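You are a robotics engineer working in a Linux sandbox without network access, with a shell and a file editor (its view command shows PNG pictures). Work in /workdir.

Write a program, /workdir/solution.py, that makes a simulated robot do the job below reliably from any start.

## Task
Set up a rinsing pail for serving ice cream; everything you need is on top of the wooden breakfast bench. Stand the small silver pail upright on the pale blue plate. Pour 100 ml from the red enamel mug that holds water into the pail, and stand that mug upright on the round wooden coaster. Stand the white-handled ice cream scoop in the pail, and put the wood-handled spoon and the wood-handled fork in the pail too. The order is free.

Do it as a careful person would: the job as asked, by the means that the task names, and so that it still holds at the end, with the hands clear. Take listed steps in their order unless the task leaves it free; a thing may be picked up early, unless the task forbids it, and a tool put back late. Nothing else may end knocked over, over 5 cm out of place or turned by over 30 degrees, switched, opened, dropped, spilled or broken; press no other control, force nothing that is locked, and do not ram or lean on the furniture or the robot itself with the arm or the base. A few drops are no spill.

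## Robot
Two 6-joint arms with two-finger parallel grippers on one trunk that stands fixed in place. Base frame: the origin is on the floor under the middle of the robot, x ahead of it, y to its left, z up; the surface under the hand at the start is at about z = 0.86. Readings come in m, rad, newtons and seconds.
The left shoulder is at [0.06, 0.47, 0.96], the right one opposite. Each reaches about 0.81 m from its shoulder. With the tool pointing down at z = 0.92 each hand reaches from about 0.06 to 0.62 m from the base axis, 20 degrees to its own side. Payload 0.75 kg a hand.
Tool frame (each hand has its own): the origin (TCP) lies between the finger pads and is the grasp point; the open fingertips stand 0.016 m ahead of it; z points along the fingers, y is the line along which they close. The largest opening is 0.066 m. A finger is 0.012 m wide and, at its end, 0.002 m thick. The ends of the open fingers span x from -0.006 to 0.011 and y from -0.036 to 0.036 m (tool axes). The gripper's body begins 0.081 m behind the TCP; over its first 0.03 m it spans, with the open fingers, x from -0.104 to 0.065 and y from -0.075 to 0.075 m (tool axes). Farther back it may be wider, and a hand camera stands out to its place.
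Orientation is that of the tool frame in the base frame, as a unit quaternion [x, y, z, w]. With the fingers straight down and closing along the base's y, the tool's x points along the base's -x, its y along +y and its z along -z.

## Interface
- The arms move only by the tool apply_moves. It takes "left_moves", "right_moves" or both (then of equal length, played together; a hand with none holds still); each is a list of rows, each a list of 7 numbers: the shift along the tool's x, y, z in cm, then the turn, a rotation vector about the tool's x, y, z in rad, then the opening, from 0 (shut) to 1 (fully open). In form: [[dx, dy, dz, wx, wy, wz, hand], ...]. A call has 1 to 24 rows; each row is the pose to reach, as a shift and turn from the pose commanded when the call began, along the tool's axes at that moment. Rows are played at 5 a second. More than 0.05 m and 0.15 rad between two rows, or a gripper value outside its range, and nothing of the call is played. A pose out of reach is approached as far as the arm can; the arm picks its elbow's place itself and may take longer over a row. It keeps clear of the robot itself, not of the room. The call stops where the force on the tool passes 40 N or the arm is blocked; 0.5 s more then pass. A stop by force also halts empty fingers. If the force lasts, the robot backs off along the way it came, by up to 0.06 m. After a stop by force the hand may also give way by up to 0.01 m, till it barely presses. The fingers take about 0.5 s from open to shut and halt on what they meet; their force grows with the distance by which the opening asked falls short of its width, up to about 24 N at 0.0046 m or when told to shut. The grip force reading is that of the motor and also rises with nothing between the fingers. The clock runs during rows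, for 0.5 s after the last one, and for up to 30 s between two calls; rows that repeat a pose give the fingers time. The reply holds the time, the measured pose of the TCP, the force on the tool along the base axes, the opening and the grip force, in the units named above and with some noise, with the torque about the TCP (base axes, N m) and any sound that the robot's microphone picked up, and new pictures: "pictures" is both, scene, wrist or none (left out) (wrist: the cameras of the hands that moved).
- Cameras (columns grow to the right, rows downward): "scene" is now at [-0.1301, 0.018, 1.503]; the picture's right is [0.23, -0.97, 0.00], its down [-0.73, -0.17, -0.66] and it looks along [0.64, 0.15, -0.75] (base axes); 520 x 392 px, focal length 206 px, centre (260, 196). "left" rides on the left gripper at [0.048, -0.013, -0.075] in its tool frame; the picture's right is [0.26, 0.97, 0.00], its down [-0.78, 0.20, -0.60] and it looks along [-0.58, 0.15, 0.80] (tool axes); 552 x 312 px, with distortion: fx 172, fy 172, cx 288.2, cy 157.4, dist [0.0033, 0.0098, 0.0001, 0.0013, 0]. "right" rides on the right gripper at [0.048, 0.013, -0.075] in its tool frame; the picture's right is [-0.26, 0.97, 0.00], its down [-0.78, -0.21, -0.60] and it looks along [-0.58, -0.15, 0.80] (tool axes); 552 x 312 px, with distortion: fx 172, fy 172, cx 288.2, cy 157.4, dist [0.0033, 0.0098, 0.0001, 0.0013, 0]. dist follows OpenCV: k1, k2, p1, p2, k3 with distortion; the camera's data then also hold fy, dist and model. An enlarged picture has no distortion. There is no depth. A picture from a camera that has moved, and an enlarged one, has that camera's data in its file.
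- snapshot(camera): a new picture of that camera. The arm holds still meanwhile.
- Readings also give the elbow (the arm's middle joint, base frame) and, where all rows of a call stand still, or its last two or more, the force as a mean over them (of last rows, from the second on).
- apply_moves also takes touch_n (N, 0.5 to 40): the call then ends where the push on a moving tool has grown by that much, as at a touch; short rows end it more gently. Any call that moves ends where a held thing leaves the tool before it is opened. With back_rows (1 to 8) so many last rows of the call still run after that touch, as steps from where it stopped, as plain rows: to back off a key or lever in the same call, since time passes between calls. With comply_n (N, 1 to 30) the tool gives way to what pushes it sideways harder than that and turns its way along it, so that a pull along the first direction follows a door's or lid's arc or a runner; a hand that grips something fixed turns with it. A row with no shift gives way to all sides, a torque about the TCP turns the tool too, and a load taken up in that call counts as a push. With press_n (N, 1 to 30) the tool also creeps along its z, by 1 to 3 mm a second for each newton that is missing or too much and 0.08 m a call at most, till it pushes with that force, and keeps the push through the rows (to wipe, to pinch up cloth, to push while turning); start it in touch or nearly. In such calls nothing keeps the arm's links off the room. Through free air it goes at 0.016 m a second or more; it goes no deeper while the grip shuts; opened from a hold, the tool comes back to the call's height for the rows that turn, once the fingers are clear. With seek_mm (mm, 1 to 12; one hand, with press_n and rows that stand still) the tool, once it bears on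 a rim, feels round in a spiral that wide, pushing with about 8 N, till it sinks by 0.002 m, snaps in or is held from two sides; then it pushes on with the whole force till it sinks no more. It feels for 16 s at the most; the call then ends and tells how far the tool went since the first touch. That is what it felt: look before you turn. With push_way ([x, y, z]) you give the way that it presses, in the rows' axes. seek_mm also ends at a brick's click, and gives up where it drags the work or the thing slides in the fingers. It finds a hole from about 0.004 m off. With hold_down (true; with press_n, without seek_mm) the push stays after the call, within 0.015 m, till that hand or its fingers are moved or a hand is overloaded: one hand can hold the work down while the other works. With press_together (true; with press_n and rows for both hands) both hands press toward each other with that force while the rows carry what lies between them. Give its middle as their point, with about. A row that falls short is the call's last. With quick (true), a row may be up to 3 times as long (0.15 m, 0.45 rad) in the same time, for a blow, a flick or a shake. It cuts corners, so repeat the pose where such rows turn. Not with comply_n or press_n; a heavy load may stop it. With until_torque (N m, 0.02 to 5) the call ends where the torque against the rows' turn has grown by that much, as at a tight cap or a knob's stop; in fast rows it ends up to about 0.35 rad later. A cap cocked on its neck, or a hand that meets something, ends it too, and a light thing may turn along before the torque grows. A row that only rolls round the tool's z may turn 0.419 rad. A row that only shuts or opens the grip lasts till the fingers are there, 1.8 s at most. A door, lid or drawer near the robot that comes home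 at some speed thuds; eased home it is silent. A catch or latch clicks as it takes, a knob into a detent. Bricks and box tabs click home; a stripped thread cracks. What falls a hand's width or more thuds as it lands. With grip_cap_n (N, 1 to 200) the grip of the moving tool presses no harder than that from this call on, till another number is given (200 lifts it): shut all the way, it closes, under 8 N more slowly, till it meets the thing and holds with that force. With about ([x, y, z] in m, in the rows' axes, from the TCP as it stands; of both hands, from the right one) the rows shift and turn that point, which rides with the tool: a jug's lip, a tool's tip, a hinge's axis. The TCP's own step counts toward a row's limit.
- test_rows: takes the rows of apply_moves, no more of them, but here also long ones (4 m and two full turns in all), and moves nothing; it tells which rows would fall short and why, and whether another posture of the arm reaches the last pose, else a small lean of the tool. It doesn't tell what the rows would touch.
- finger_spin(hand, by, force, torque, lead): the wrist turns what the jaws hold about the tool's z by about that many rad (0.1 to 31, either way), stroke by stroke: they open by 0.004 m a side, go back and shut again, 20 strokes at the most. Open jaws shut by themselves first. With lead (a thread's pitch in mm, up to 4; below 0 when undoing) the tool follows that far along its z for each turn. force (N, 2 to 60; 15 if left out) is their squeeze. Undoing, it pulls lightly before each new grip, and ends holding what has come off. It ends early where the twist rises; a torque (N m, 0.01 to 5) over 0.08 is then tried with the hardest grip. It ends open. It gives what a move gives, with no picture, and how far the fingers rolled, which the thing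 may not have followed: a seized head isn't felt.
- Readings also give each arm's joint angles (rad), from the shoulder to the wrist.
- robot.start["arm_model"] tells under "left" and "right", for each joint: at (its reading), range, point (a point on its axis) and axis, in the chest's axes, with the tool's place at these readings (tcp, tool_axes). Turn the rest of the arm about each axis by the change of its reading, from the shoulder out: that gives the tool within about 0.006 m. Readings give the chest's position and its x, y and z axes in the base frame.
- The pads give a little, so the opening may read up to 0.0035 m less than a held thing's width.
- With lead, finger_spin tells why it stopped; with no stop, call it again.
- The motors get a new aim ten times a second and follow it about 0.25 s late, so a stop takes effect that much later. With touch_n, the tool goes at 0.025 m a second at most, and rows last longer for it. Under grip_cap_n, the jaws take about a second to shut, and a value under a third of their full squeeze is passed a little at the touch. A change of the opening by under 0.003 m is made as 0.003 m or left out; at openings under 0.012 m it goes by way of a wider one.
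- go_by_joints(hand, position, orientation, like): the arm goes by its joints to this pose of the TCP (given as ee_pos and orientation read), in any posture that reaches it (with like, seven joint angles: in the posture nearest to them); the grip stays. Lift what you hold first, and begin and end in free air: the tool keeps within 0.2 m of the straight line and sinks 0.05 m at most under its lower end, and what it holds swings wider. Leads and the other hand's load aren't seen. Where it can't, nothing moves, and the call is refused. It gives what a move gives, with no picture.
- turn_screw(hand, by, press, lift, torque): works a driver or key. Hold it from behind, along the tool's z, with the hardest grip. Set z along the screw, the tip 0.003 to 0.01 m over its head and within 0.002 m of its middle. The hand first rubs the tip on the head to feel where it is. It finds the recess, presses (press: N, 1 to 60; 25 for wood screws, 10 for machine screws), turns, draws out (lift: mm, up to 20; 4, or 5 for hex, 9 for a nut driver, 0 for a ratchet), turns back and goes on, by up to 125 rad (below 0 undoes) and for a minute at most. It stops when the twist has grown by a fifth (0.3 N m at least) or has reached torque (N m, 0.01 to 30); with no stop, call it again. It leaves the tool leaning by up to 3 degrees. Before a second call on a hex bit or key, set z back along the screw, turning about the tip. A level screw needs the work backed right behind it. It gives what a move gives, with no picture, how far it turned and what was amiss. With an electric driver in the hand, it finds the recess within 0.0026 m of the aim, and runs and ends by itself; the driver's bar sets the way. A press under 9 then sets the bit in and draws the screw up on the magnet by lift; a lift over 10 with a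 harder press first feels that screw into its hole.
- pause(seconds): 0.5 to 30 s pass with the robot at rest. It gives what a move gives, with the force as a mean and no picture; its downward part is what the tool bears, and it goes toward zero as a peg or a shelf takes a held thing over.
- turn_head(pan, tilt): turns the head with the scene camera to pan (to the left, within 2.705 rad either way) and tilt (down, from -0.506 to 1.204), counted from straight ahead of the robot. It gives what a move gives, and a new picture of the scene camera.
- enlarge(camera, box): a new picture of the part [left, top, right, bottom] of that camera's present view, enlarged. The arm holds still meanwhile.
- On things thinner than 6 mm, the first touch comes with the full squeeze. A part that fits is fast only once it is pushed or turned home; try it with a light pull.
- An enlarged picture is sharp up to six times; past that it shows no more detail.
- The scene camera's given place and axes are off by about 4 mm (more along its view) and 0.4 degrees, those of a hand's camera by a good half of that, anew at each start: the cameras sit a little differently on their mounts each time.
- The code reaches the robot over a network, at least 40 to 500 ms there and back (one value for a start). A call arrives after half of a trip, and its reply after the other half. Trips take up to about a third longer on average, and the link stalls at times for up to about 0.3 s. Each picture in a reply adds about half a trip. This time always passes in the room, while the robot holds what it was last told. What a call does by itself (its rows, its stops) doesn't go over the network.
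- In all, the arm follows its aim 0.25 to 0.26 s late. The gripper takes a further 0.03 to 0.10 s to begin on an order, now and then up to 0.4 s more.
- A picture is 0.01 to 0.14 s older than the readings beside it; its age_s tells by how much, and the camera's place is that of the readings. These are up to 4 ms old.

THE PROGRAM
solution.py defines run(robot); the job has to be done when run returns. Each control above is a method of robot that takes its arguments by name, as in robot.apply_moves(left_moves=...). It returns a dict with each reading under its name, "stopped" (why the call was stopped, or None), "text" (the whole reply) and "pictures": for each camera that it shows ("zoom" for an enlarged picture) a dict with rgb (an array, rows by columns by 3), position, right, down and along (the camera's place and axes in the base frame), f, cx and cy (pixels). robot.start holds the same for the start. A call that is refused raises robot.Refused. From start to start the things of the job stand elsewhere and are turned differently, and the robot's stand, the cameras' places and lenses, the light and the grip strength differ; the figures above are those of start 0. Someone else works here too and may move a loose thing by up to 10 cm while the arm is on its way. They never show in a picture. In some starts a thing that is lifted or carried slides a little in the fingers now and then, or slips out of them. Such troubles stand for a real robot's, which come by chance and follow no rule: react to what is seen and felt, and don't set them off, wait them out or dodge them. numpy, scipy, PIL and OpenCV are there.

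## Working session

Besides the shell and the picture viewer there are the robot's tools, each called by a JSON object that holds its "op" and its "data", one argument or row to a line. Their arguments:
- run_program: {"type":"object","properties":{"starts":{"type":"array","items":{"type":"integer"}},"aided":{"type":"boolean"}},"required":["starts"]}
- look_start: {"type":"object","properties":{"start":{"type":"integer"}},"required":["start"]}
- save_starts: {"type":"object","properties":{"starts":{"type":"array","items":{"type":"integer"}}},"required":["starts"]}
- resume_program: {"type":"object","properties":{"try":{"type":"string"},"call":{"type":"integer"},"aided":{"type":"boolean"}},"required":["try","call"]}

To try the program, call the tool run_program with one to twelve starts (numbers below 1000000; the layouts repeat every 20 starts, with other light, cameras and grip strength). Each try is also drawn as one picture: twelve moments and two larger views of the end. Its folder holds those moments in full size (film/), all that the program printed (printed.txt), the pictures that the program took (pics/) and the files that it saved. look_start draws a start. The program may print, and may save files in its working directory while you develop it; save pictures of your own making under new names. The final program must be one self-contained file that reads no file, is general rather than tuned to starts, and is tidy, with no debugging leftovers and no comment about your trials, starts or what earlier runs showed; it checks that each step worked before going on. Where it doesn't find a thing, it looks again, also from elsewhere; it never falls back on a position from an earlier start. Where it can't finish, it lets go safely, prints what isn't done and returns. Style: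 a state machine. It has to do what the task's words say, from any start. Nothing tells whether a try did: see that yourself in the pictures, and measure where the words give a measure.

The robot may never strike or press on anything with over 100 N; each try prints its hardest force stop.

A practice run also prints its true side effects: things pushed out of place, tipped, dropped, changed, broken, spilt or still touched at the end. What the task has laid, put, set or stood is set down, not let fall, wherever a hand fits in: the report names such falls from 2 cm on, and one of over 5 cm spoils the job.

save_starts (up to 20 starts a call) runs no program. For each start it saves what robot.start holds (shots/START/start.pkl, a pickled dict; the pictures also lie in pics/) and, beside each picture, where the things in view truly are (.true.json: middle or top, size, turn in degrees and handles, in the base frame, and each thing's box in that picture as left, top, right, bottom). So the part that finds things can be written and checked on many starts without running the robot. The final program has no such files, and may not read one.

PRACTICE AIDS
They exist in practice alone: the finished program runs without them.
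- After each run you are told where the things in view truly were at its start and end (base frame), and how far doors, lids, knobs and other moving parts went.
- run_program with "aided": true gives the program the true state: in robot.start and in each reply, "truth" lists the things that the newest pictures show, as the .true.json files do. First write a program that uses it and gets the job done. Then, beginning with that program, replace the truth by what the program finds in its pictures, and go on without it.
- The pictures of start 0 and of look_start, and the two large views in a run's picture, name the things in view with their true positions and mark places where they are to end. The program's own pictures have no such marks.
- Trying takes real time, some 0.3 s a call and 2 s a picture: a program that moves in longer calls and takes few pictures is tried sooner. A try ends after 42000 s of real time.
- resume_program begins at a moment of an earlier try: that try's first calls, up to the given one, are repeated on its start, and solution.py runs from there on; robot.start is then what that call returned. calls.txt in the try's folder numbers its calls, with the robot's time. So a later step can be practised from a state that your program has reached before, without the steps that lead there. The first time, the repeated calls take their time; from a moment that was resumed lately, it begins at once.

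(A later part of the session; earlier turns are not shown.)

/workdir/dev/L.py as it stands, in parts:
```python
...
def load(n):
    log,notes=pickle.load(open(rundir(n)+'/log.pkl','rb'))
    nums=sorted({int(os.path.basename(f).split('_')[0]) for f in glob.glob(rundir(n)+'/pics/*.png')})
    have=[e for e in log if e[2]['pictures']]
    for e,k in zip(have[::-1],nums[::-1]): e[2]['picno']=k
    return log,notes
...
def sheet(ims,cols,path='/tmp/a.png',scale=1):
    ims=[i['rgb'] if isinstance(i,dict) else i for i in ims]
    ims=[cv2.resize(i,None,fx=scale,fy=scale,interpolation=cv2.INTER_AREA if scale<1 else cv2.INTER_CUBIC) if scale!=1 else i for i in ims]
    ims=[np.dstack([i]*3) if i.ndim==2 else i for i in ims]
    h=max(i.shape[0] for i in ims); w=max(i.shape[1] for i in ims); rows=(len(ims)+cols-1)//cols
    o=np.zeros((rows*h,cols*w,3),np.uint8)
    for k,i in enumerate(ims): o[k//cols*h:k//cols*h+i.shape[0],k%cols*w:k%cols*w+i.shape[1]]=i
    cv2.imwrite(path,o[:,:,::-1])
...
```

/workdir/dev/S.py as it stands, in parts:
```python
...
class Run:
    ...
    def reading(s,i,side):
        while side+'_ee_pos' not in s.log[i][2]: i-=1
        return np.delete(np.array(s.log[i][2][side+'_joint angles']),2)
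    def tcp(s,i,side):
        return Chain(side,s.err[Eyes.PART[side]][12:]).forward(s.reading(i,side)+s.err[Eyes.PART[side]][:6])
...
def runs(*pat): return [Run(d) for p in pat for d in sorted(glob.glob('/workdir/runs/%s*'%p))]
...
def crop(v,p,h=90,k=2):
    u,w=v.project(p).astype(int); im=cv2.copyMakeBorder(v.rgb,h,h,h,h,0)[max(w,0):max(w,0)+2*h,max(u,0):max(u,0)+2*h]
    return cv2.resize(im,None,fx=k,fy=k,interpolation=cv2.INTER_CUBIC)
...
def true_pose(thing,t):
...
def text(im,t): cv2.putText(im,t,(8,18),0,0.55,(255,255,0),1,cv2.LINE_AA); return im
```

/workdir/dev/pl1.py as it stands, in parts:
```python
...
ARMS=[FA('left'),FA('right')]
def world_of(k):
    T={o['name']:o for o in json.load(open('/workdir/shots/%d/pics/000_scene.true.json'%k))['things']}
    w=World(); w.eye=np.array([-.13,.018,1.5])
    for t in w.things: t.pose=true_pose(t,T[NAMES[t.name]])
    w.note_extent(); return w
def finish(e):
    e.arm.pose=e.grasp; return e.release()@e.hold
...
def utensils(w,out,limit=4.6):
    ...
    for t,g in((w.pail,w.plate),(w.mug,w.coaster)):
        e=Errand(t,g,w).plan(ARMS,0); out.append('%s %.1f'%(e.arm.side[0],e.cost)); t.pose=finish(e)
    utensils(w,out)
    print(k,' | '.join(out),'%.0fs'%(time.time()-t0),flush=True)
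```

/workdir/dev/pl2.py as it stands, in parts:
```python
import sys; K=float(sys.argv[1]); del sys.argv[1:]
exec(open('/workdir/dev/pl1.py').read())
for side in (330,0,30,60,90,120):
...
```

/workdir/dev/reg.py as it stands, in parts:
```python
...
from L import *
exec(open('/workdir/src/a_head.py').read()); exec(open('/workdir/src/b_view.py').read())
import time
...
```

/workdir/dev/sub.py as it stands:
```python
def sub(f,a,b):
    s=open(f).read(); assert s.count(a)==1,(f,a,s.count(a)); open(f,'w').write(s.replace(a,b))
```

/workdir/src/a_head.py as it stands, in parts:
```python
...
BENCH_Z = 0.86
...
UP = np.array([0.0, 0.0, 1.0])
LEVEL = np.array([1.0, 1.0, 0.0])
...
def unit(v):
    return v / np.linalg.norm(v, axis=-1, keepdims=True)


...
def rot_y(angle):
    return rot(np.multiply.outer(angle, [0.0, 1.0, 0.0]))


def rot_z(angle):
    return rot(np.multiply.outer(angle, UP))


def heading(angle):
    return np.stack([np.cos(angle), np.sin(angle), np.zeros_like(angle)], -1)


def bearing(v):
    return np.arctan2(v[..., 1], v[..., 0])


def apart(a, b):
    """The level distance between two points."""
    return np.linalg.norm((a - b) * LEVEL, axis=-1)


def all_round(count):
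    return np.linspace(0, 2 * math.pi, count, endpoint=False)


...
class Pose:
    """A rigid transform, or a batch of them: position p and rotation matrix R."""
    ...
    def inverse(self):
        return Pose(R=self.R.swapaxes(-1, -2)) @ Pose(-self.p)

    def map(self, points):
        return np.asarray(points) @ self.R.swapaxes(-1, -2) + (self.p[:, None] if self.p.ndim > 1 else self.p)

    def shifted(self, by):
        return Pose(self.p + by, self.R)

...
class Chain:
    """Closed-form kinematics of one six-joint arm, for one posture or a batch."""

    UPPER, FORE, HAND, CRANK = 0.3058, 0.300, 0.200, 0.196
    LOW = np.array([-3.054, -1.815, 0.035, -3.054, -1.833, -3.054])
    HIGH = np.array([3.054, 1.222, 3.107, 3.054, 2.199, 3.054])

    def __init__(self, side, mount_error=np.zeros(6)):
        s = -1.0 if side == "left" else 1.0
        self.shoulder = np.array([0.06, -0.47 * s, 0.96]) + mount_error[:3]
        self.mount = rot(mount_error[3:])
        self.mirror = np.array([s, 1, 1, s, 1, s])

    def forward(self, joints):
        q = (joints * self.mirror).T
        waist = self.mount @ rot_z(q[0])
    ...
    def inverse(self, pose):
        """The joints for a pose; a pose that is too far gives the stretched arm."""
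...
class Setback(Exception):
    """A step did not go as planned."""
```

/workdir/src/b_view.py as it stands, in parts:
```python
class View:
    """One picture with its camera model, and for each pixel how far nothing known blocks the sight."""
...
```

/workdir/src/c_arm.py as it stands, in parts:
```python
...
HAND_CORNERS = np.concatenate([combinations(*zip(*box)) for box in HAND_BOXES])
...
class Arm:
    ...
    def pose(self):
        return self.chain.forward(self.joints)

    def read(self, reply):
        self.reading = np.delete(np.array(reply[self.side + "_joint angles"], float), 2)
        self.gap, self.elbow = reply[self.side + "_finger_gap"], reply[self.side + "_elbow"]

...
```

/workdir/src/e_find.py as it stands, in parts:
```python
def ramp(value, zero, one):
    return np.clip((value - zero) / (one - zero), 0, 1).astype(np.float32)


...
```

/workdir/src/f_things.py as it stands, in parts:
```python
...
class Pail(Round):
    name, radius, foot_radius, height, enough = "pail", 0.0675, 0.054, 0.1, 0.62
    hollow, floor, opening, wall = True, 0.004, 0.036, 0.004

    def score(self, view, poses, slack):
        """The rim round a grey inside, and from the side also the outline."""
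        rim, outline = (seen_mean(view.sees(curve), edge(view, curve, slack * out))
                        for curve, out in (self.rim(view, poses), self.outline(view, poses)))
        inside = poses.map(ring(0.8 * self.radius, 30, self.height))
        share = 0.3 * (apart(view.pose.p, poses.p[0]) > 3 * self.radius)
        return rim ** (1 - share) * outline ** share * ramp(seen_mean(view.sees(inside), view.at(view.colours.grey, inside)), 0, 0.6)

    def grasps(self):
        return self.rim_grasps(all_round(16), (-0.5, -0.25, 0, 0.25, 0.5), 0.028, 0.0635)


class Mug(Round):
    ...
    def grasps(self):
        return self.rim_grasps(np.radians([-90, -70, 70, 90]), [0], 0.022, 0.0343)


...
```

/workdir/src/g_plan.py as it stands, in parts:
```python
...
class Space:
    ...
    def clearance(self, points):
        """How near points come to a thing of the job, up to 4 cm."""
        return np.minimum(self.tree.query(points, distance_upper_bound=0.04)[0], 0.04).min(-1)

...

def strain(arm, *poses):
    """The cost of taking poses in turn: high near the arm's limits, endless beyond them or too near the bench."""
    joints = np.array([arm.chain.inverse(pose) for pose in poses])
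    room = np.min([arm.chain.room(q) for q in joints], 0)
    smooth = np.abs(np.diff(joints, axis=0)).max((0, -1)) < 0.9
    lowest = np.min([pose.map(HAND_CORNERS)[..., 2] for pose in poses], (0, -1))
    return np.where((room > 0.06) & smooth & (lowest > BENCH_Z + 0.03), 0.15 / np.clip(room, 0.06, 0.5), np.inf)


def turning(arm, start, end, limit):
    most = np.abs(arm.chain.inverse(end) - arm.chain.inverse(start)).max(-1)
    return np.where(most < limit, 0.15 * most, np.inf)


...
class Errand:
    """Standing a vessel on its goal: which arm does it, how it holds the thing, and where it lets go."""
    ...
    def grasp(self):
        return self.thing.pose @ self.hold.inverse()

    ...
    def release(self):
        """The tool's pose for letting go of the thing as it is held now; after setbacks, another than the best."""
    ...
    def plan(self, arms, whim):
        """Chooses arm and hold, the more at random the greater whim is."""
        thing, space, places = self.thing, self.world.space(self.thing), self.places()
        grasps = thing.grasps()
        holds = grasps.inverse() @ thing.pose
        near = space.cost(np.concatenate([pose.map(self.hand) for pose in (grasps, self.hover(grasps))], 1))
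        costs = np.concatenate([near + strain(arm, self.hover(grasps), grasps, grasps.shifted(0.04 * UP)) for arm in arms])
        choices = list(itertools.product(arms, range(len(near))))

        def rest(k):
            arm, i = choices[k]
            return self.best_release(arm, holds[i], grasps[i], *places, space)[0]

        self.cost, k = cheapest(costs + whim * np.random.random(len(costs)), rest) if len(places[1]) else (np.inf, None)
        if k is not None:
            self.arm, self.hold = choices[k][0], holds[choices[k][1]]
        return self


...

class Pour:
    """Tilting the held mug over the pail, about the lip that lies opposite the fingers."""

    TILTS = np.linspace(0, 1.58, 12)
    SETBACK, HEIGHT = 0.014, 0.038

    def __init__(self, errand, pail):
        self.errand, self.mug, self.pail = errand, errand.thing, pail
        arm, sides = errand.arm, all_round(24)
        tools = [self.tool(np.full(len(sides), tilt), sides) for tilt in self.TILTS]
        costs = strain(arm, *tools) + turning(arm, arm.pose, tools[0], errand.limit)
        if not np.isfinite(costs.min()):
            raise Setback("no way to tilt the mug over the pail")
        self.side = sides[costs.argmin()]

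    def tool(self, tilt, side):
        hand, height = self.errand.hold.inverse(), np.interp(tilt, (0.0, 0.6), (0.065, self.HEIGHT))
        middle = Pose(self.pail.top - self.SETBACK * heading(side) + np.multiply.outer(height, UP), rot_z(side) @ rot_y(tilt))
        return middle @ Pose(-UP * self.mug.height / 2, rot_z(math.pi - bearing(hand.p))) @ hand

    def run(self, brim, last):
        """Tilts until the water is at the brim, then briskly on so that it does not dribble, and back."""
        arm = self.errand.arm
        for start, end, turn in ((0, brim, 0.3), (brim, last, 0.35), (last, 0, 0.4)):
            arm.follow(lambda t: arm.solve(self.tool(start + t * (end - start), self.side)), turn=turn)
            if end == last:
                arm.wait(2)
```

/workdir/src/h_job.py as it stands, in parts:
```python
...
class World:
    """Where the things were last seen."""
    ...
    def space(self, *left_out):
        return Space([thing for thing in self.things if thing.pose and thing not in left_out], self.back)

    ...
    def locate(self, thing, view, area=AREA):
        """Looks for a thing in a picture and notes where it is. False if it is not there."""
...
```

```bash
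cd /workdir; cat > /tmp/t8.py <<'E'
exec(open('/workdir/dev/S.py').read())
for r in runs('020'):
    print(r.name,' '.join('%s%s:%s%.1f'%(s[2]['thing'][:3],'R'*(s[2]['kind']=='Relay'),s[2]['arm'][0],s[2]['cost']) for s in r.states('approach')))
    for i,(n,k,d) in enumerate(r.log):
        if d.get('stopped'):
            st=r.state_at(i); side=st[2]['arm']
            for j in range(i-2,i+2):
                t=r.truth_at(j)[st[2]['thing']]
                print('   ',j,r.state_at(j)[1],st[2]['thing'],r.tcp(j,side).p.round(3),r.reading(j,side).round(2),r.log[j][2].get(side+'_force'),t['centre'],t['tilt'],t['foot_top_z'][0],bool(r.log[j][2].get('stopped')))
    for i,n,s in r.states('take'):
        if s['thing']=='pail':
            side=s['arm']; t=r.truth_at(i+2)['pail']; t0=r.truth_at(i)['pail']
            print('  take',i,side,r.log[i+2][2][side+'_finger_gap'],r.log[i+2][2][side+'_gripper_force'],r.tcp(i,side).p.round(3),r.tcp(i,side).R[:,2].round(2),t0['centre'],t['centre'],t['tilt'])
E
python3 /tmp/t8.py
```

```text
020_start10 pai:l1.5 mug:l1.5 sco:l2.3 for:r2.3 spo:r4.5 spoR:r2.3 spo:l3.8
  take 57 left 0.0056 33.2 [0.345 0.02  0.946] [-0.25 -0.42 -0.87] [0.38, -0.03, 0.91] [0.384, -0.029, 0.915] 5
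020_start11 pai:r1.6 mug:l1.5 mug:l1.4 mug:l1.6 mug:l1.7 mug:l1.5 mug:l1.7 mug:l1.5 sco:l2.4 for:r1.9
    62 bear pail [0.379 0.088 0.979] [ 0.97  0.78  0.71  0.26  1.21 -0.82] [-20.8, -31.4, -11.2] [0.441, 0.095, 0.948] 4 0.894 False
    63 bear pail [0.38  0.088 0.977] [ 0.97  0.79  0.7   0.26  1.23 -0.82] [-21.6, -29.7, -10.6] [0.442, 0.094, 0.946] 3 0.892 False
    64 bear pail [0.381 0.087 0.976] [ 0.97  0.79  0.71  0.26  1.22 -0.82] [4.0, 7.4, 2.8] [0.443, 0.094, 0.945] 3 0.89 True
    65 bear pail [0.383 0.087 0.984] [ 0.97  0.79  0.68  0.25  1.24 -0.81] [-4.4, -6.3, -6.8] [0.445, 0.093, 0.953] 4 0.898 False
  take 57 right 0.0059 22.8 [ 0.427 -0.059  0.945] [ 0.31  0.38 -0.87] [0.48, -0.08, 0.91] [0.483, -0.086, 0.914] 4
020_start12 pai:l1.8 mug:l1.5 mug:l1.5 mug:l1.5 mug:l1.5 mug:l1.8 mug:l1.8 mug:l1.4 sco:l2.3 for:r2.9 for:r2.5 spoR:r2.3 spo:l4.2
    60 take pail [ 0.429 -0.064  0.962] [ 0.87  0.82  0.69  0.34  1.19 -0.75] [-22.4, 24.9, -9.6] [0.488, -0.075, 0.936] 6 0.877 False
    61 bear pail [ 0.43  -0.062  0.974] [ 0.87  0.83  0.62  0.33  1.25 -0.74] [-23.2, 26.2, -11.5] [0.489, -0.073, 0.948] 6 0.89 False
    62 bear pail [ 0.426 -0.053  0.95 ] [ 0.88  0.8   0.75  0.3   1.19 -0.68] [-21.2, 24.2, -9.3] [0.484, -0.059, 0.922] 4 0.866 True
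    63 bear pail [ 0.428 -0.053  0.992] [ 0.87  0.81  0.6   0.3   1.31 -0.66] [-23.1, 26.5, -11.5] [0.487, -0.059, 0.964] 5 0.909 False
    62 bear pail [ 0.426 -0.053  0.95 ] [ 0.88  0.8   0.75  0.3   1.19 -0.68] [-21.2, 24.2, -9.3] [0.484, -0.059, 0.922] 4 0.866 True
    63 bear pail [ 0.428 -0.053  0.992] [ 0.87  0.81  0.6   0.3   1.31 -0.66] [-23.1, 26.5, -11.5] [0.487, -0.059, 0.964] 5 0.909 False
    64 bear pail [ 0.427 -0.051  0.988] [ 0.88  0.78  0.66  0.28  1.27 -0.6 ] [-22.5, 25.8, -11.6] [0.486, -0.053, 0.959] 4 0.904 True
    65 bear pail [ 0.43  -0.05   0.991] [ 0.88  0.78  0.64  0.27  1.28 -0.6 ] [-11.6, 12.2, -7.1] [0.489, -0.052, 0.964] 5 0.908 False
  take 57 left 0.0036 25.0 [ 0.427 -0.063  0.943] [ 0.12 -0.48 -0.87] [0.48, -0.08, 0.91] [0.487, -0.077, 0.916] 6
020_start14 pai:r1.5 pai:r1.5 pai:l1.5 pai:r1.5 pai:r1.5 mug:l1.4 sco:l3.6 for:r2.4 spo:r4.2
  take 57 right 0.0025 32.9 [ 0.332 -0.044  0.948] [ 0.42  0.27 -0.87] [0.38, -0.08, 0.91] [0.375, -0.086, 0.91] 0
  take 95 left 0.0025 32.7 [ 0.288 -0.068  0.944] [ 0.13 -0.25 -0.96] [0.349, -0.072, 0.91] [0.349, -0.066, 0.91] 0
  take 117 right 0.0027 32.6 [ 0.288 -0.073  0.948] [ 0.12  0.48 -0.87] [0.349, -0.066, 0.91] [0.35, -0.067, 0.913] 3
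  take 139 right 0.006 32.9 [ 0.313 -0.117  0.946] [-0.25  0.42 -0.87] [0.351, -0.067, 0.91] [0.357, -0.071, 0.912] 2
020_start17 pai:l1.5 mug:l1.5 sco:l2.3 for:r3.1 spo:r4.1
  take 57 left 0.0038 33.4 [0.403 0.077 0.944] [ 0.49  0.06 -0.87] [0.43, 0.02, 0.91] [0.426, 0.019, 0.913] 3
020_start19 pai:r1.5 pai:r1.5 pai:r1.6 pai:r1.5 pai:r1.6 mug:l1.4 sco:l2.6 sco:l2.8 sco:l3.0 for:r1.8 spo:l4.1
    256 take scoop [0.314 0.372 0.904] [ 0.37 -0.13  2.27 -0.02  1.04 -1.27] [1.9, 0.4, -11.6] [0.304, 0.315, 0.899] 0 0.886 False
    257 take scoop [0.315 0.372 0.934] [ 0.37 -0.18  2.21 -0.02  1.16 -1.27] [1.8, 0.0, -9.8] [0.304, 0.313, 0.93] 0 0.917 False
    258 travel scoop [0.38  0.399 1.023] [ 0.55 -0.33  2.18 -0.7   1.06 -0.94] [-1.0, 0.5, -0.7] [0.348, 0.381, 0.873] 1 0.859 True
    259 let_go scoop [0.38  0.399 1.023] [ 0.55 -0.33  2.18 -0.7   1.06 -0.94] [-0.2, -2.0, 0.0] [0.348, 0.381, 0.873] 1 0.86 False
  take 57 right 0.0026 20.4 [ 0.381 -0.116  0.945] [-0.09  0.48 -0.87] [0.43, -0.08, 0.91] [0.435, -0.089, 0.911] 0
  take 79 right 0.0026 21.1 [ 0.453 -0.152  0.947] [ 0.41  0.28 -0.87] [0.435, -0.089, 0.91] [0.422, -0.093, 0.911] 1
  take 101 right 0.0026 21.3 [ 0.362 -0.102  0.946] [ 0.13  0.47 -0.87] [0.421, -0.094, 0.91] [0.421, -0.097, 0.911] 1
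  take 123 right 0.0026 21.0 [ 0.371 -0.131  0.946] [-0.07  0.49 -0.87] [0.421, -0.097, 0.91] [0.427, -0.108, 0.911] 1
  take 146 right 0.0042 21.0 [ 0.424 -0.173  0.947] [ 0.48  0.12 -0.87] [0.427, -0.109, 0.91] [0.424, -0.107, 0.912] 2
```

```bash
cd /workdir && cat > /tmp/t9.py <<'E'
exec(open('/workdir/dev/S.py').read())
D=[]
for r in runs('018','019','020'):
    for i,(n,k,d) in enumerate(r.log):
        if n=='apply_moves':
            side=list(k)[0].split('_')[0]; q=r.reading(i,side); D.append(np.r_[q,np.linalg.norm(d[side+'_force'])])
D=np.array(D)
for lo in np.arange(.55,1.6,.1):
    m=(D[:,2]>=lo)&(D[:,2]<lo+.1)
    if m.any(): print('q2 %.2f n%d max %.1f p80 %.1f'%(lo,m.sum(),D[m,6].max(),np.percentile(D[m,6],80)), D[m][D[m,6].argmax()].round(2))
for lo in np.arange(.1,1.,.1):
    m=(D[:,4]>=lo)&(D[:,4]<lo+.1)
    if m.any(): print('q4 %.2f n%d max %.1f'%(lo,m.sum(),D[m,6].max()))
E
python3 /tmp/t9.py
```

```text
q2 0.55 n22 max 39.6 p80 35.2 [ 1.03  0.8   0.64  0.09  1.19 -0.47 39.56]
q2 0.65 n24 max 39.3 p80 34.1 [ 0.97  0.78  0.71  0.26  1.21 -0.82 39.29]
q2 0.75 n41 max 36.3 p80 32.5 [ 0.98  0.61  0.77 -0.77  1.04  1.48 36.35]
q2 0.85 n57 max 33.8 p80 26.8 [ 1.03  0.8   0.86  0.18  1.25 -0.59 33.76]
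q2 0.95 n92 max 32.2 p80 23.1 [ 1.07  0.64  1.02 -0.32  1.05 -2.18 32.2 ]
q2 1.05 n74 max 28.2 p80 23.5 [ 1.02  0.55  1.12  0.46  1.14 -1.18 28.17]
q2 1.15 n129 max 27.9 p80 21.8 [ 0.74  0.88  1.15  2.28  0.9  -2.06 27.87]
q2 1.25 n197 max 26.0 p80 18.0 [ 0.78  0.67  1.31  1.93  0.87 -1.72 25.96]
q2 1.35 n232 max 23.9 p80 19.7 [ 0.82  0.22  1.4   0.21  1.39 -0.21 23.86]
q2 1.45 n209 max 22.8 p80 13.4 [ 1.08  0.6   1.48  2.3   0.75  0.28 22.82]
q2 1.55 n274 max 21.8 p80 15.9 [ 0.48  0.3   1.61  0.47  1.44  0.83 21.79]
q4 0.40 n5 max 8.0
q4 0.50 n3 max 19.9
q4 0.60 n21 max 31.1
q4 0.70 n67 max 35.0
q4 0.80 n90 max 27.7
q4 0.90 n151 max 27.9
```

```bash
cd /workdir; python3 - <<'E'
exec(open('dev/sub.py').read())
s=open('src/g_plan.py').read()
a=s.index('def strain'); b=s.index('def turning')
s=s[:a]+'''def strain(arm, *poses):
    """The cost of taking poses in turn: high near the arm's limits, endless beyond them or too near the bench."""
    joints = np.array([arm.chain.inverse(pose) for pose in poses])
    room = np.min([arm.chain.room(q) for q in joints], 0)
    smooth = (np.abs(np.diff(joints, axis=0)) < 0.9).all((0, -1))
    lowest = np.min([pose.map(HAND_CORNERS)[..., 2] for pose in poses], (0, -1))
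    cost = 0.15 / np.clip(room, 0.06, 0.5) + 60 * np.maximum(Chain.EASY_ELBOW - joints[..., 2].min(0), 0) ** 2
    return np.where((room > 0.06) & smooth & (lowest > BENCH_Z + 0.03), cost, np.inf)


'''+s[b:]
open('src/g_plan.py','w').write(s)
sub('src/a_head.py','''    HIGH = np.array([3.054, 1.222, 3.107, 3.054, 2.199, 3.054])
''','''    HIGH = np.array([3.054, 1.222, 3.107, 3.054, 2.199, 3.054])
    EASY_ELBOW = 1.0  # in a straighter arm, the joints' friction reads as a great force
''')
sub('src/f_things.py','''all_round(16), (-0.5, -0.25, 0, 0.25, 0.5), 0.028''','''all_round(16), np.linspace(-0.75, 0.75, 7), 0.028''')
sub('src/f_things.py','True, 0.004, 0.036, 0.004','True, 0.004, 0.036, 0.0035')
sub('src/g_plan.py','''        hand, height = self.errand.hold.inverse(), np.interp(tilt, (0.0, 0.6), (0.065, self.HEIGHT))
        middle = Pose(self.pail.top - self.SETBACK * heading(side) + np.multiply.outer(height, UP), rot_z(side) @ rot_y(tilt))
''','''        """The tool's pose; the mug starts off nearer to the shoulder, and is over the pail before the water runs."""
        hand, homeward = self.errand.hold.inverse(), unit((self.errand.arm.chain.shoulder - self.pail.top) * LEVEL)
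        way = np.multiply.outer(ramp(tilt, 0.45, 0), self.run_up * homeward) + np.multiply.outer(ramp(tilt, 0.6, 0), 0.027 * UP)
        middle = Pose(self.pail.top - self.SETBACK * heading(side) + self.HEIGHT * UP + way, rot_z(side) @ rot_y(tilt))
''')
sub('src/g_plan.py','''    SETBACK, HEIGHT = 0.014, 0.038
''','''    SETBACK, HEIGHT, run_up = 0.014, 0.038, 0.05
''')
s=open('dev/pl1.py').read()
s=s.replace("out.append('%s %.1f'%(e.arm.side[0],e.cost)); t.pose=finish(e)","""e.arm.pose=e.grasp; q=lambda p:e.arm.chain.inverse(p)[...,2].min()
        out.append('%s %.1f p%.2f q%.2f %.2f'%(e.arm.side[0],e.cost,np.arccos(-e.grasp.R[2,2]),q(e.grasp.shifted(.04*UP)),q(e.release().shifted(.024*UP))))
        if t is w.mug:
            try: P=Pour(e,w.pail); T=P.tool(P.TILTS,np.full(12,P.side)); Q=e.arm.chain.inverse(T); out.append('pour s%d q%.2f room%.2f'%(np.degrees(P.side),q(T),e.arm.chain.room(Q).min()))
            except Setback: out.append('NOPOUR')
        t.pose=finish(e)""").replace("    utensils(w,out)\n","    if len(sys.argv)<4: utensils(w,out)\n")
open('dev/pl1.py','w').write(s)
E
python3 dev/pl1.py 0 20 v
```

```text
0 l 1.5 p0.76 q1.37 1.90 | l 1.5 p0.00 q1.86 1.95 | pour s194 q1.17 room0.47 0s
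1 l 1.5 p0.76 q1.37 1.90 | l 1.5 p0.00 q1.78 2.00 | pour s74 q1.18 room0.48 0s
2 l 1.5 p0.76 q1.36 1.83 | l 1.5 p0.00 q1.71 1.77 | pour s194 q1.33 room0.52 0s
3 r 1.5 p0.76 q1.63 1.17 | l 1.5 p0.00 q1.43 1.63 | pour s194 q0.96 room0.40 0s
4 l 1.5 p0.76 q1.46 1.91 | l 1.5 p0.00 q1.93 1.79 | pour s194 q1.51 room0.55 0s
5 l 1.5 p0.76 q1.37 1.90 | l 1.5 p0.00 q1.77 1.91 | pour s74 q1.18 room0.48 0s
6 l 1.5 p0.76 q1.49 1.98 | l 1.5 p0.00 q1.74 1.87 | pour s180 q1.32 room0.52 0s
7 l 1.5 p0.76 q1.49 1.98 | l 1.5 p0.00 q1.83 2.06 | pour s180 q1.32 room0.52 0s
8 l 1.5 p0.76 q1.22 1.72 | l 1.5 p0.00 q1.35 1.74 | pour s180 q1.05 room0.43 0s
9 l 1.5 p0.76 q1.46 1.91 | l 1.5 p0.00 q1.99 2.08 | pour s194 q1.51 room0.55 0s
10 l 1.5 p0.76 q1.49 1.98 | l 1.5 p0.00 q1.77 1.83 | pour s105 q1.27 room0.50 0s
11 r 1.5 p0.76 q1.51 1.02 | l 1.5 p0.00 q1.17 1.41 | pour s210 q0.67 room0.31 0s
12 r 1.5 p0.76 q1.51 1.02 | l 1.4 p0.00 q1.50 1.84 | pour s210 q0.67 room0.31 0s
13 l 1.5 p0.76 q1.49 1.98 | l 1.5 p0.00 q1.99 2.05 | pour s74 q1.34 room0.52 0s
14 r 1.5 p0.76 q1.73 1.28 | l 1.4 p0.00 q1.90 2.06 | pour s59 q1.18 room0.48 0s
15 l 1.5 p0.76 q1.49 1.98 | l 1.5 p0.00 q1.74 1.96 | pour s180 q1.32 room0.52 0s
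16 l 1.5 p0.76 q1.37 1.90 | l 1.4 p0.00 q1.75 1.86 | pour s74 q1.18 room0.48 0s
17 l 1.5 p0.76 q1.36 1.83 | l 1.5 pnan q1.68 1.90 | pour s74 q1.37 room0.51 0s
18 r 1.5 p0.76 q1.53 1.03 | l 1.5 p0.00 q1.82 1.96 | pour s74 q1.38 room0.53 0s
19 r 1.5 p0.76 q1.63 1.17 | l 1.4 pnan q1.63 1.87 | pour s59 q1.00 room0.42 0s/workdir/dev/pl1.py:36: RuntimeWarning: invalid value encountered in arccos
  out.append('%s %.1f p%.2f q%.2f %.2f'%(e.arm.side[0],e.cost,np.arccos(-e.grasp.R[2,2]),q(e.grasp.shifted(.04*UP)),q(e.release().shifted(.024*UP))))
```

```bash
cd /workdir && cat > /tmp/t7.py <<'E'
import sys; sys.argv=sys.argv[:1]
exec(open('/workdir/dev/pl1.py').read())
w=world_of(11)
e=Errand(w.pail,w.plate,w).plan(ARMS,0); w.pail.pose=finish(e)
e=Errand(w.mug,w.coaster,w).plan(ARMS,0); e.arm.pose=e.grasp; P=Pour(e,w.pail)
np.set_printoptions(precision=2)
print(P.TILTS)
for s in all_round(24):
    T=P.tool(P.TILTS,np.full(12,s)); Q=e.arm.chain.inverse(T)
    if Q[:,2].min()>0.5: print(int(np.degrees(s)),'q2',Q[:7,2],'q4',Q[::2,4],'q3',Q[::2,3],'room %.2f'%e.arm.chain.room(Q).min())
E
python3 /tmp/t7.py
```

```text
[0.   0.14 0.29 0.43 0.57 0.72 0.86 1.01 1.15 1.29 1.44 1.58]
59 q2 [0.74 0.71 0.68 0.65 0.78 0.88 0.96] q4 [1.85 1.79 1.67 1.6  1.61 1.68] q3 [0.   0.29 0.58 0.86 1.14 1.4 ] room -0.20
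74 q2 [0.61 0.67 0.73 0.79 0.96 1.1  1.21] q4 [1.91 1.7  1.47 1.33 1.33 1.42] q3 [0.   0.26 0.54 0.86 1.19 1.49] room -0.15
194 q2 [0.59 0.66 0.73 0.8  0.98 1.12 1.23] q4 [1.92 1.69 1.45 1.31 1.3  1.4 ] q3 [-0.   -0.25 -0.53 -0.86 -1.2  -1.5 ] room 0.25
210 q2 [0.73 0.7  0.68 0.67 0.8  0.9  0.99] q4 [1.86 1.78 1.65 1.58 1.58 1.65] q3 [-0.   -0.28 -0.57 -0.86 -1.14 -1.4 ] room 0.31
```

```bash
cd /workdir && python3 - <<'E'
exec(open('dev/sub.py').read())
s=open('src/g_plan.py').read()
a=s.index('class Pour:'); b=s.index('    def run(self, brim')
s=s[:a]+'''class Pour:
    """Tilting the held mug over the pail, about the lip that lies opposite the fingers."""

    TILTS = np.linspace(0, 1.58, 12)
    SHORT, HEIGHT, RUN_UP, LIFT = 0.014, 0.038, 0.09, 0.03

    def __init__(self, errand, pail):
        self.errand, self.mug, self.pail = errand, errand.thing, pail
        arm, sides = errand.arm, all_round(24)
        tools = [self.tool(np.full(len(sides), tilt), sides) for tilt in self.TILTS]
        costs = strain(arm, *tools) + turning(arm, arm.pose, tools[0], errand.limit)
        if not np.isfinite(costs.min()):
            raise Setback("there is no way to tilt the mug over the pail")
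        self.side = sides[costs.argmin()]

    def tool(self, tilt, side):
        """The tool's pose; the mug starts off nearer to the shoulder, and is over the pail before the water runs."""
        hand, top = self.errand.hold.inverse(), self.pail.top
        run_up = np.multiply.outer(self.RUN_UP * ramp(tilt, 0.6, 0), unit((self.errand.arm.chain.shoulder - top) * LEVEL))
        height = np.multiply.outer(self.HEIGHT + self.LIFT * ramp(tilt, 0.68, 0.3), UP)
        middle = Pose(top - self.SHORT * heading(side) + run_up + height, rot_z(side) @ rot_y(tilt))
        return middle @ Pose(-UP * self.mug.height / 2, rot_z(math.pi - bearing(hand.p))) @ hand

'''+s[b:]
open('src/g_plan.py','w').write(s)
sub('src/g_plan.py','''        costs = np.concatenate([near + strain(''','''        near += 2 * (1 + grasps.R[:, 2, 2]) ** 2
        costs = np.concatenate([near + strain(''')
sub('dev/pl1.py',"room%.2f'%(np.degrees(P.side),q(T),e.arm.chain.room(Q).min())","room%.2f cl%d'%(np.degrees(P.side),q(T),e.arm.chain.room(Q).min(),1000*w.space(t).clearance((T@e.hold).map(t.cloud)).min())")
sub('dev/pl1.py',"np.arccos(-e.grasp.R[2,2])","np.arccos(-e.grasp.R[2,2]*.99999)")
E
python3 dev/pl1.py 0 20 v
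```

```text
0 l 1.5 p0.52 q1.00 1.67 | l 1.5 p0.00 q1.86 1.95 | pour s194 q1.33 room0.52 cl14 0s
1 l 1.5 p0.52 q1.00 1.67 | l 1.5 p0.00 q1.78 2.00 | pour s74 q1.33 room0.52 cl14 0s
2 l 1.5 p0.14 q1.08 1.76 | l 1.5 p0.00 q1.71 1.77 | pour s194 q1.49 room0.55 cl14 0s
3 r 1.6 p0.52 q1.62 0.98 | l 1.5 p0.00 q1.43 1.63 | pour s180 q1.14 room0.46 cl14 0s
4 l 1.5 p0.14 q1.19 1.81 | l 1.5 p0.00 q1.93 1.79 | pour s194 q1.63 room0.55 cl14 0s
5 l 1.5 p0.52 q1.00 1.67 | l 1.5 p0.00 q1.77 1.91 | pour s74 q1.33 room0.52 cl14 0s
6 l 1.5 p0.28 q1.08 1.79 | l 1.5 p0.00 q1.74 1.87 | pour s180 q1.49 room0.55 cl14 0s
7 l 1.5 p0.28 q1.08 1.79 | l 1.5 p0.00 q1.83 2.06 | pour s180 q1.49 room0.55 cl14 0s
8 l 1.5 p0.28 q0.99 1.71 | l 1.5 p0.00 q1.35 1.74 | pour s180 q1.27 room0.50 cl14 0s
9 l 1.5 p0.14 q1.19 1.81 | l 1.5 p0.00 q1.99 2.08 | pour s194 q1.63 room0.55 cl14 0s
10 l 1.5 p0.28 q1.08 1.79 | l 1.5 p0.00 q1.77 1.83 | pour s105 q1.45 room0.52 cl14 0s
11 r 1.6 p0.76 q1.51 1.02 | l 1.5 p0.00 q1.17 1.41 | pour s194 q0.91 room0.40 cl14 0s
12 r 1.6 p0.76 q1.51 1.02 | l 1.4 p0.00 q1.50 1.84 | pour s194 q0.91 room0.40 cl14 0s
13 l 1.5 p0.28 q1.08 1.79 | l 1.5 p0.00 q1.99 2.05 | pour s74 q1.49 room0.55 cl14 0s
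14 r 1.5 p0.52 q1.58 1.01 | l 1.4 p0.00 q1.90 2.06 | pour s59 q1.30 room0.52 cl14 0s
15 l 1.5 p0.28 q1.08 1.79 | l 1.5 p0.00 q1.74 1.96 | pour s180 q1.49 room0.55 cl14 0s
16 l 1.5 p0.52 q1.00 1.67 | l 1.4 p0.00 q1.75 1.86 | pour s74 q1.33 room0.52 cl14 0s
17 l 1.5 p0.14 q1.08 1.76 | l 1.5 p0.00 q1.68 1.90 | pour s74 q1.47 room0.51 cl14 0s
18 l 1.5 p0.52 q1.00 1.80 | l 1.5 p0.00 q1.82 1.96 | pour s74 q1.52 room0.56 cl14 0s
19 r 1.6 p0.52 q1.62 0.98 | l 1.4 p0.00 q1.63 1.87 | pour s59 q1.10 room0.48 cl14 0s
```

```bash
cd /workdir && python3 - <<'E'
exec(open('dev/sub.py').read())
sub('src/a_head.py','EASY_ELBOW = 1.0','EASY_ELBOW = 1.1')
sub('src/g_plan.py','+ 60 * np.maximum','+ 25 * np.maximum')
E
cat > dev/ev5.py <<'E'
# scores of all things in all surveys, as the job computes them
exec(open('/workdir/dev/S.py').read())
import pickle
ims=[]
for r in runs(*sys.argv[1:]):
    for k,I in enumerate(r.surveys()):
        st=r.state_at(I[0])[2]; r.err=st['errors']; v=r.sv(k); w=World(); T=r.truth_at(I[-1]); out=[]
        for t in w.things:
            if t.name in st['poses']: t.pose=Pose(*st['poses'][t.name])
        if k>2 and st['thing']=='mug' and r.state_at(r.surveys()[k-1][0])[2]['thing']=='mug': continue
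        for t in w.things:
            got={}
            for fn in('match','match_inside'):
                if hasattr(t,fn): setattr(t,fn,(lambda f,fn:lambda *a:got.setdefault(fn,f(*a)))(getattr(t,fn),fn))
            ok=w.locate(t,v); c=true_pose(t,T[t.name]).p if t.name=='mug' else np.array(T[t.name]['centre'])
            e=1000*apart(t.middle,c) if t.pose else -1
            out.append('%s%s %.2f%s/%d'%('' if ok else '!!',t.name[:3],got['match'][0],' in%.2f'%got['match_inside'][0] if 'match_inside' in got else '',e))
            if not ok or e>20: ims.append(text(np.ascontiguousarray(crop(v,c,110,2)),'%s %d %s'%(r.name,k,t.name)))
        print(r.name[9:],k,' '.join(out),flush=True)
if ims: sheet(ims[:12],4)
E
python3 dev/ev5.py 020_start11
```

```text
11 0 pla 0.98/14 coa 0.62/13 pai 0.64/14 mug 0.90/14 sco 0.51/14 for 0.70/15 spo 0.65/15
11 1 pla 0.98/2 coa 0.61/2 pai 0.66/6 mug 0.90/4 sco 0.51/4 for 0.70/4 spo 0.65/5
11 2 pla 0.98/2 coa 0.61/2 pai 0.78/2 mug 0.91/4 sco 0.51/4 for 0.69/4 spo 0.64/5
11 3 pla 0.98/2 coa 0.65/2 pai 0.79/2 mug 0.69/5 sco 0.51/4 for 0.71/4 spo 0.65/6
11 10 pla 0.98/2 coa 0.17/5 pai 0.85/1 mug 0.66/2 !!sco 0.28 in0.28/8 for 0.69/4 spo 0.65/5
11 11 pla 0.98/2 coa 0.17/5 pai 0.85/1 mug 0.66/1 sco 0.41 in0.29/165 for 0.68/4 spo 0.66/6
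11 12 pla 0.98/2 coa 0.17/5 pai 0.83/3 mug 0.67/1 !!sco 0.26/163 for 0.28 in0.48/5 spo 0.65/6
11 13 pla 0.98/2 coa 0.18/5 pai 0.84/2 mug 0.66/1 !!sco 0.31/163 for 0.29 in0.49/4 spo 0.64/5
```

View /tmp/a.png

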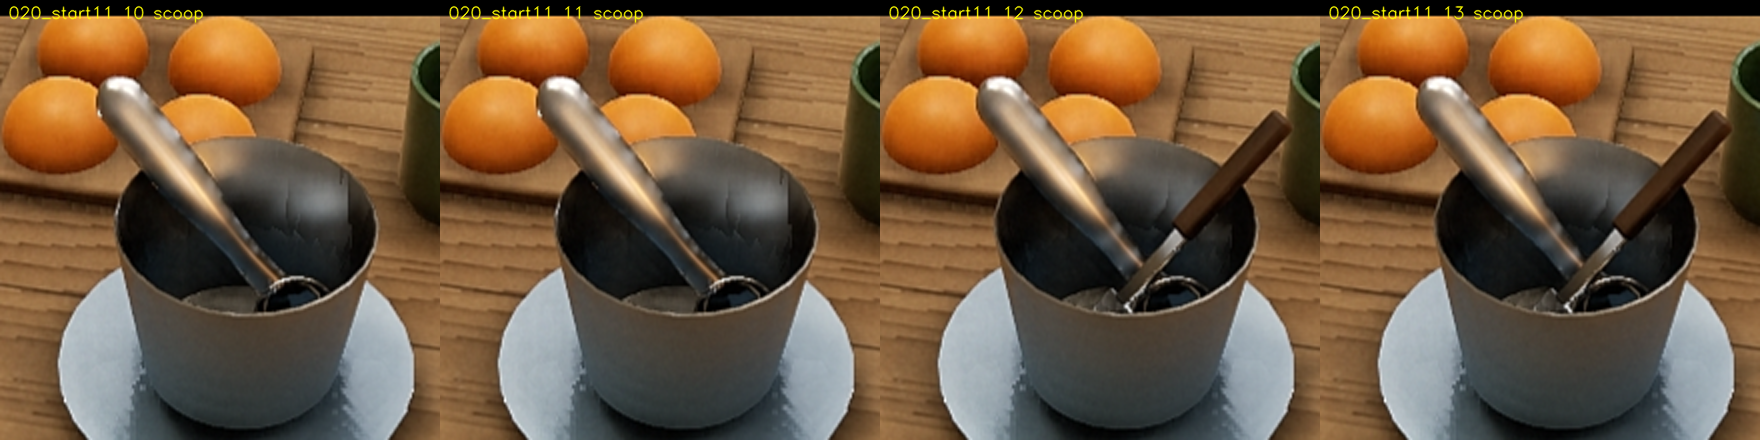

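```bash
cd /workdir; (python3 dev/ev5.py 019 020_start10 > /tmp/p0.txt & python3 dev/ev5.py 020_start12 020_start14 020_start17 020_start19 > /tmp/p1.txt; wait; cat /tmp/p0.txt /tmp/p1.txt | awk '$2==1 || /in0/' | cut -c1-150)
```

```text
12 1 pla 0.97/8 coa 0.50/7 pai 0.75/11 mug 0.87/8 sco 0.61/11 for 0.83/7 spo 0.69/10
12 10 pla 0.97/7 coa 0.37/9 pai 0.83/9 mug 0.64/8 sco 0.24 in0.71/7 for 0.82/8 spo 0.79/10
12 11 pla 0.97/7 coa 0.32/9 pai 0.83/9 mug 0.64/8 sco 0.23 in0.70/11 for 0.80/8 spo 0.78/10
12 12 pla 0.97/7 coa 0.33/9 pai 0.82/9 mug 0.65/8 sco 0.23 in0.70/9 for 0.21 in0.65/9 spo 0.78/10
12 13 pla 0.97/7 coa 0.37/9 pai 0.82/9 mug 0.65/7 sco 0.25 in0.71/5 for 0.26 in0.64/9 spo 0.77/8
12 14 pla 0.97/7 coa 0.32/9 pai 0.82/9 mug 0.64/8 sco 0.25 in0.71/5 for 0.21 in0.65/11 spo 0.24 in0.67/24
14 1 pla 0.97/1 coa 0.46/1 pai 0.81/1 mug 0.86/2 sco 0.57/3 for 0.84/3 spo 0.78/4
14 8 pla 0.97/1 coa 0.36/5 pai 0.83/1 mug 0.88/3 sco 0.24 in0.42/4 for 0.82/3 spo 0.78/3
14 9 pla 0.97/1 coa 0.32/5 pai 0.82/1 mug 0.88/3 sco 0.21 in0.48/7 for 0.23 in0.75/3 spo 0.79/3
14 10 pla 0.97/1 coa 0.41/5 pai 0.79/1 mug 0.88/3 sco 0.23 in0.59/3 for 0.24 in0.75/4 spo 0.29 in0.78/13
17 1 pla 0.98/1 coa 0.63/0 pai 0.80/1 mug 0.91/1 sco 0.52/5 for 0.87/1 spo 0.78/3
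17 4 pla 0.98/0 coa 0.17/3 pai 0.88/2 mug 0.81/1 sco 0.26 in0.55/5 for 0.86/1 spo 0.78/3
17 5 pla 0.98/0 coa 0.19/3 pai 0.86/2 mug 0.81/1 sco 0.27 in0.56/8 for 0.21 in0.61/5 spo 0.78/3
17 6 pla 0.98/0 coa 0.47/3 pai 0.86/2 mug 0.81/1 sco 0.26 in0.62/9 for 0.22 in0.30/13 spo 0.21 in0.60/17
19 1 pla 0.98/5 coa 0.56/7 pai 0.79/4 mug 0.92/5 sco 0.59/9 for 0.90/5 spo 0.85/5
19 10 pla 0.98/5 coa 0.17/7 pai 0.85/5 mug 0.84/9 sco 0.27 in0.60/13 for 0.85/5 spo 0.84/5
19 11 pla 0.98/5 coa 0.17/7 pai 0.84/5 mug 0.84/9 sco 0.26 in0.58/8 for 0.28 in0.88/9 spo 0.84/5
19 12 pla 0.98/5 coa 0.17/7 pai 0.83/6 mug 0.84/9 sco 0.27 in0.63/7 for 0.26 in0.89/9 spo 0.42 in0.69/20Traceback (most recent call last):
  File "/workdir/dev/ev5.py", line 2, in <module>
    exec(open('/workdir/dev/S.py').read())
    ~~~~^^^^^^^^^^^^^^^^^^^^^^^^^^^^^^^^^^
  File "<string>", line 2, in <module>
  File "/workdir/dev/L.py", line 22, in <module>
    if os.path.exists('/tmp/a.png'): os.remove('/tmp/a.png')
                                     ~~~~~~~~~^^^^^^^^^^^^^^
FileNotFoundError: [Errno 2] No such file or directory: '/tmp/a.png'
```

{"op": "save_starts", "data": {
  "starts": [20,21,22,23,24,25,26,27,28,29,30,31,32,33,34,35,36,37,38,39]
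}}

```text
shots/20: start.pkl, pics/000_scene.true.json, pics/000_right.true.json, pics/000_left.true.json
shots/21: start.pkl, pics/000_scene.true.json, pics/000_right.true.json, pics/000_left.true.json
shots/22: start.pkl, pics/000_scene.true.json, pics/000_right.true.json, pics/000_left.true.json
shots/23: start.pkl, pics/000_scene.true.json, pics/000_right.true.json, pics/000_left.true.json
shots/24: start.pkl, pics/000_scene.true.json, pics/000_right.true.json, pics/000_left.true.json
shots/25: start.pkl, pics/000_scene.true.json, pics/000_right.true.json, pics/000_left.true.json
shots/26: start.pkl, pics/000_scene.true.json, pics/000_right.true.json, pics/000_left.true.json
shots/27: start.pkl, pics/000_scene.true.json, pics/000_right.true.json, pics/000_left.true.json
shots/28: start.pkl, pics/000_scene.true.json, pics/000_right.true.json, pics/000_left.true.json
shots/29: start.pkl, pics/000_scene.true.json, pics/000_right.true.json, pics/000_left.true.json
shots/30: start.pkl, pics/000_scene.true.json, pics/000_right.true.json, pics/000_left.true.json
shots/31: start.pkl, pics/000_scene.true.json, pics/000_right.true.json, pics/000_left.true.json
shots/32: start.pkl, pics/000_scene.true.json, pics/000_right.true.json, pics/000_left.true.json
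shots/33: start.pkl, pics/000_scene.true.json, pics/000_right.true.json, pics/000_left.true.json
shots/34: start.pkl, pics/000_scene.true.json, pics/000_right.true.json, pics/000_left.true.json
shots/35: start.pkl, pics/000_scene.true.json, pics/000_right.true.json, pics/000_left.true.json
shots/36: start.pkl, pics/000_scene.true.json, pics/000_right.true.json, pics/000_left.true.json
shots/37: start.pkl, pics/000_scene.true.json, pics/000_right.true.json, pics/000_left.true.json
shots/38: start.pkl, pics/000_scene.true.json, pics/000_right.true.json, pics/000_left.true.json
shots/39: start.pkl, pics/000_scene.true.json, pics/000_right.true.json, pics/000_left.true.json
```

{"op": "save_starts", "data": {
  "starts": [40,41,42,43,44,45,46,47,48,49,50,51,52,53,54,55,56,57,58,59]
}}

```text
shots/40: start.pkl, pics/000_scene.true.json, pics/000_right.true.json, pics/000_left.true.json
shots/41: start.pkl, pics/000_scene.true.json, pics/000_right.true.json, pics/000_left.true.json
shots/42: start.pkl, pics/000_scene.true.json, pics/000_right.true.json, pics/000_left.true.json
shots/43: start.pkl, pics/000_scene.true.json, pics/000_right.true.json, pics/000_left.true.json
shots/44: start.pkl, pics/000_scene.true.json, pics/000_right.true.json, pics/000_left.true.json
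shots/45: start.pkl, pics/000_scene.true.json, pics/000_right.true.json, pics/000_left.true.json
shots/46: start.pkl, pics/000_scene.true.json, pics/000_right.true.json, pics/000_left.true.json
shots/47: start.pkl, pics/000_scene.true.json, pics/000_right.true.json, pics/000_left.true.json
shots/48: start.pkl, pics/000_scene.true.json, pics/000_right.true.json, pics/000_left.true.json
shots/49: start.pkl, pics/000_scene.true.json, pics/000_right.true.json, pics/000_left.true.json
shots/50: start.pkl, pics/000_scene.true.json, pics/000_right.true.json, pics/000_left.true.json
shots/51: start.pkl, pics/000_scene.true.json, pics/000_right.true.json, pics/000_left.true.json
shots/52: start.pkl, pics/000_scene.true.json, pics/000_right.true.json, pics/000_left.true.json
shots/53: start.pkl, pics/000_scene.true.json, pics/000_right.true.json, pics/000_left.true.json
shots/54: start.pkl, pics/000_scene.true.json, pics/000_right.true.json, pics/000_left.true.json
shots/55: start.pkl, pics/000_scene.true.json, pics/000_right.true.json, pics/000_left.true.json
shots/56: start.pkl, pics/000_scene.true.json, pics/000_right.true.json, pics/000_left.true.json
shots/57: start.pkl, pics/000_scene.true.json, pics/000_right.true.json, pics/000_left.true.json
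shots/58: start.pkl, pics/000_scene.true.json, pics/000_right.true.json, pics/000_left.true.json
shots/59: start.pkl, pics/000_scene.true.json, pics/000_right.true.json, pics/000_left.true.json
```

{"op": "save_starts", "data": {
  "starts": [60,61,62,63,64,65,66,67,68,69,70,71,72,73,74,75,76,77,78,79]
}}

```text
shots/60: start.pkl, pics/000_scene.true.json, pics/000_right.true.json, pics/000_left.true.json
shots/61: start.pkl, pics/000_scene.true.json, pics/000_right.true.json, pics/000_left.true.json
shots/62: start.pkl, pics/000_scene.true.json, pics/000_right.true.json, pics/000_left.true.json
shots/63: start.pkl, pics/000_scene.true.json, pics/000_right.true.json, pics/000_left.true.json
shots/64: start.pkl, pics/000_scene.true.json, pics/000_right.true.json, pics/000_left.true.json
shots/65: start.pkl, pics/000_scene.true.json, pics/000_right.true.json, pics/000_left.true.json
shots/66: start.pkl, pics/000_scene.true.json, pics/000_right.true.json, pics/000_left.true.json
shots/67: start.pkl, pics/000_scene.true.json, pics/000_right.true.json, pics/000_left.true.json
shots/68: start.pkl, pics/000_scene.true.json, pics/000_right.true.json, pics/000_left.true.json
shots/69: start.pkl, pics/000_scene.true.json, pics/000_right.true.json, pics/000_left.true.json
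shots/70: start.pkl, pics/000_scene.true.json, pics/000_right.true.json, pics/000_left.true.json
shots/71: start.pkl, pics/000_scene.true.json, pics/000_right.true.json, pics/000_left.true.json
shots/72: start.pkl, pics/000_scene.true.json, pics/000_right.true.json, pics/000_left.true.json
shots/73: start.pkl, pics/000_scene.true.json, pics/000_right.true.json, pics/000_left.true.json
shots/74: start.pkl, pics/000_scene.true.json, pics/000_right.true.json, pics/000_left.true.json
shots/75: start.pkl, pics/000_scene.true.json, pics/000_right.true.json, pics/000_left.true.json
shots/76: start.pkl, pics/000_scene.true.json, pics/000_right.true.json, pics/000_left.true.json
shots/77: start.pkl, pics/000_scene.true.json, pics/000_right.true.json, pics/000_left.true.json
shots/78: start.pkl, pics/000_scene.true.json, pics/000_right.true.json, pics/000_left.true.json
shots/79: start.pkl, pics/000_scene.true.json, pics/000_right.true.json, pics/000_left.true.json
```

```bash
cd /workdir && sed -i "s|^if os.path.exists('/tmp/a.png'): os.remove('/tmp/a.png')|os.system('rm -f /tmp/a.png')|" dev/L.py && cat > /tmp/t1.py <<'E'
exec(open('/workdir/dev/S.py').read())
ims=[]
for k in range(80):
    s=pickle.load(open('shots/%d/start.pkl'%k,'rb')); v=View(s['pictures']['scene'])
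    T={o['name']:o for o in json.load(open('shots/%d/pics/000_scene.true.json'%(k%20)))['things']}
    im=crop(v,np.array(T['dessert plate']['centre'])+(0,-.03,0),80,1.25)[45:150]
    ims.append(text(np.ascontiguousarray(im),str(k)))
sheet(ims,8)
E
python3 /tmp/t1.py
```

```text
(no output)
```

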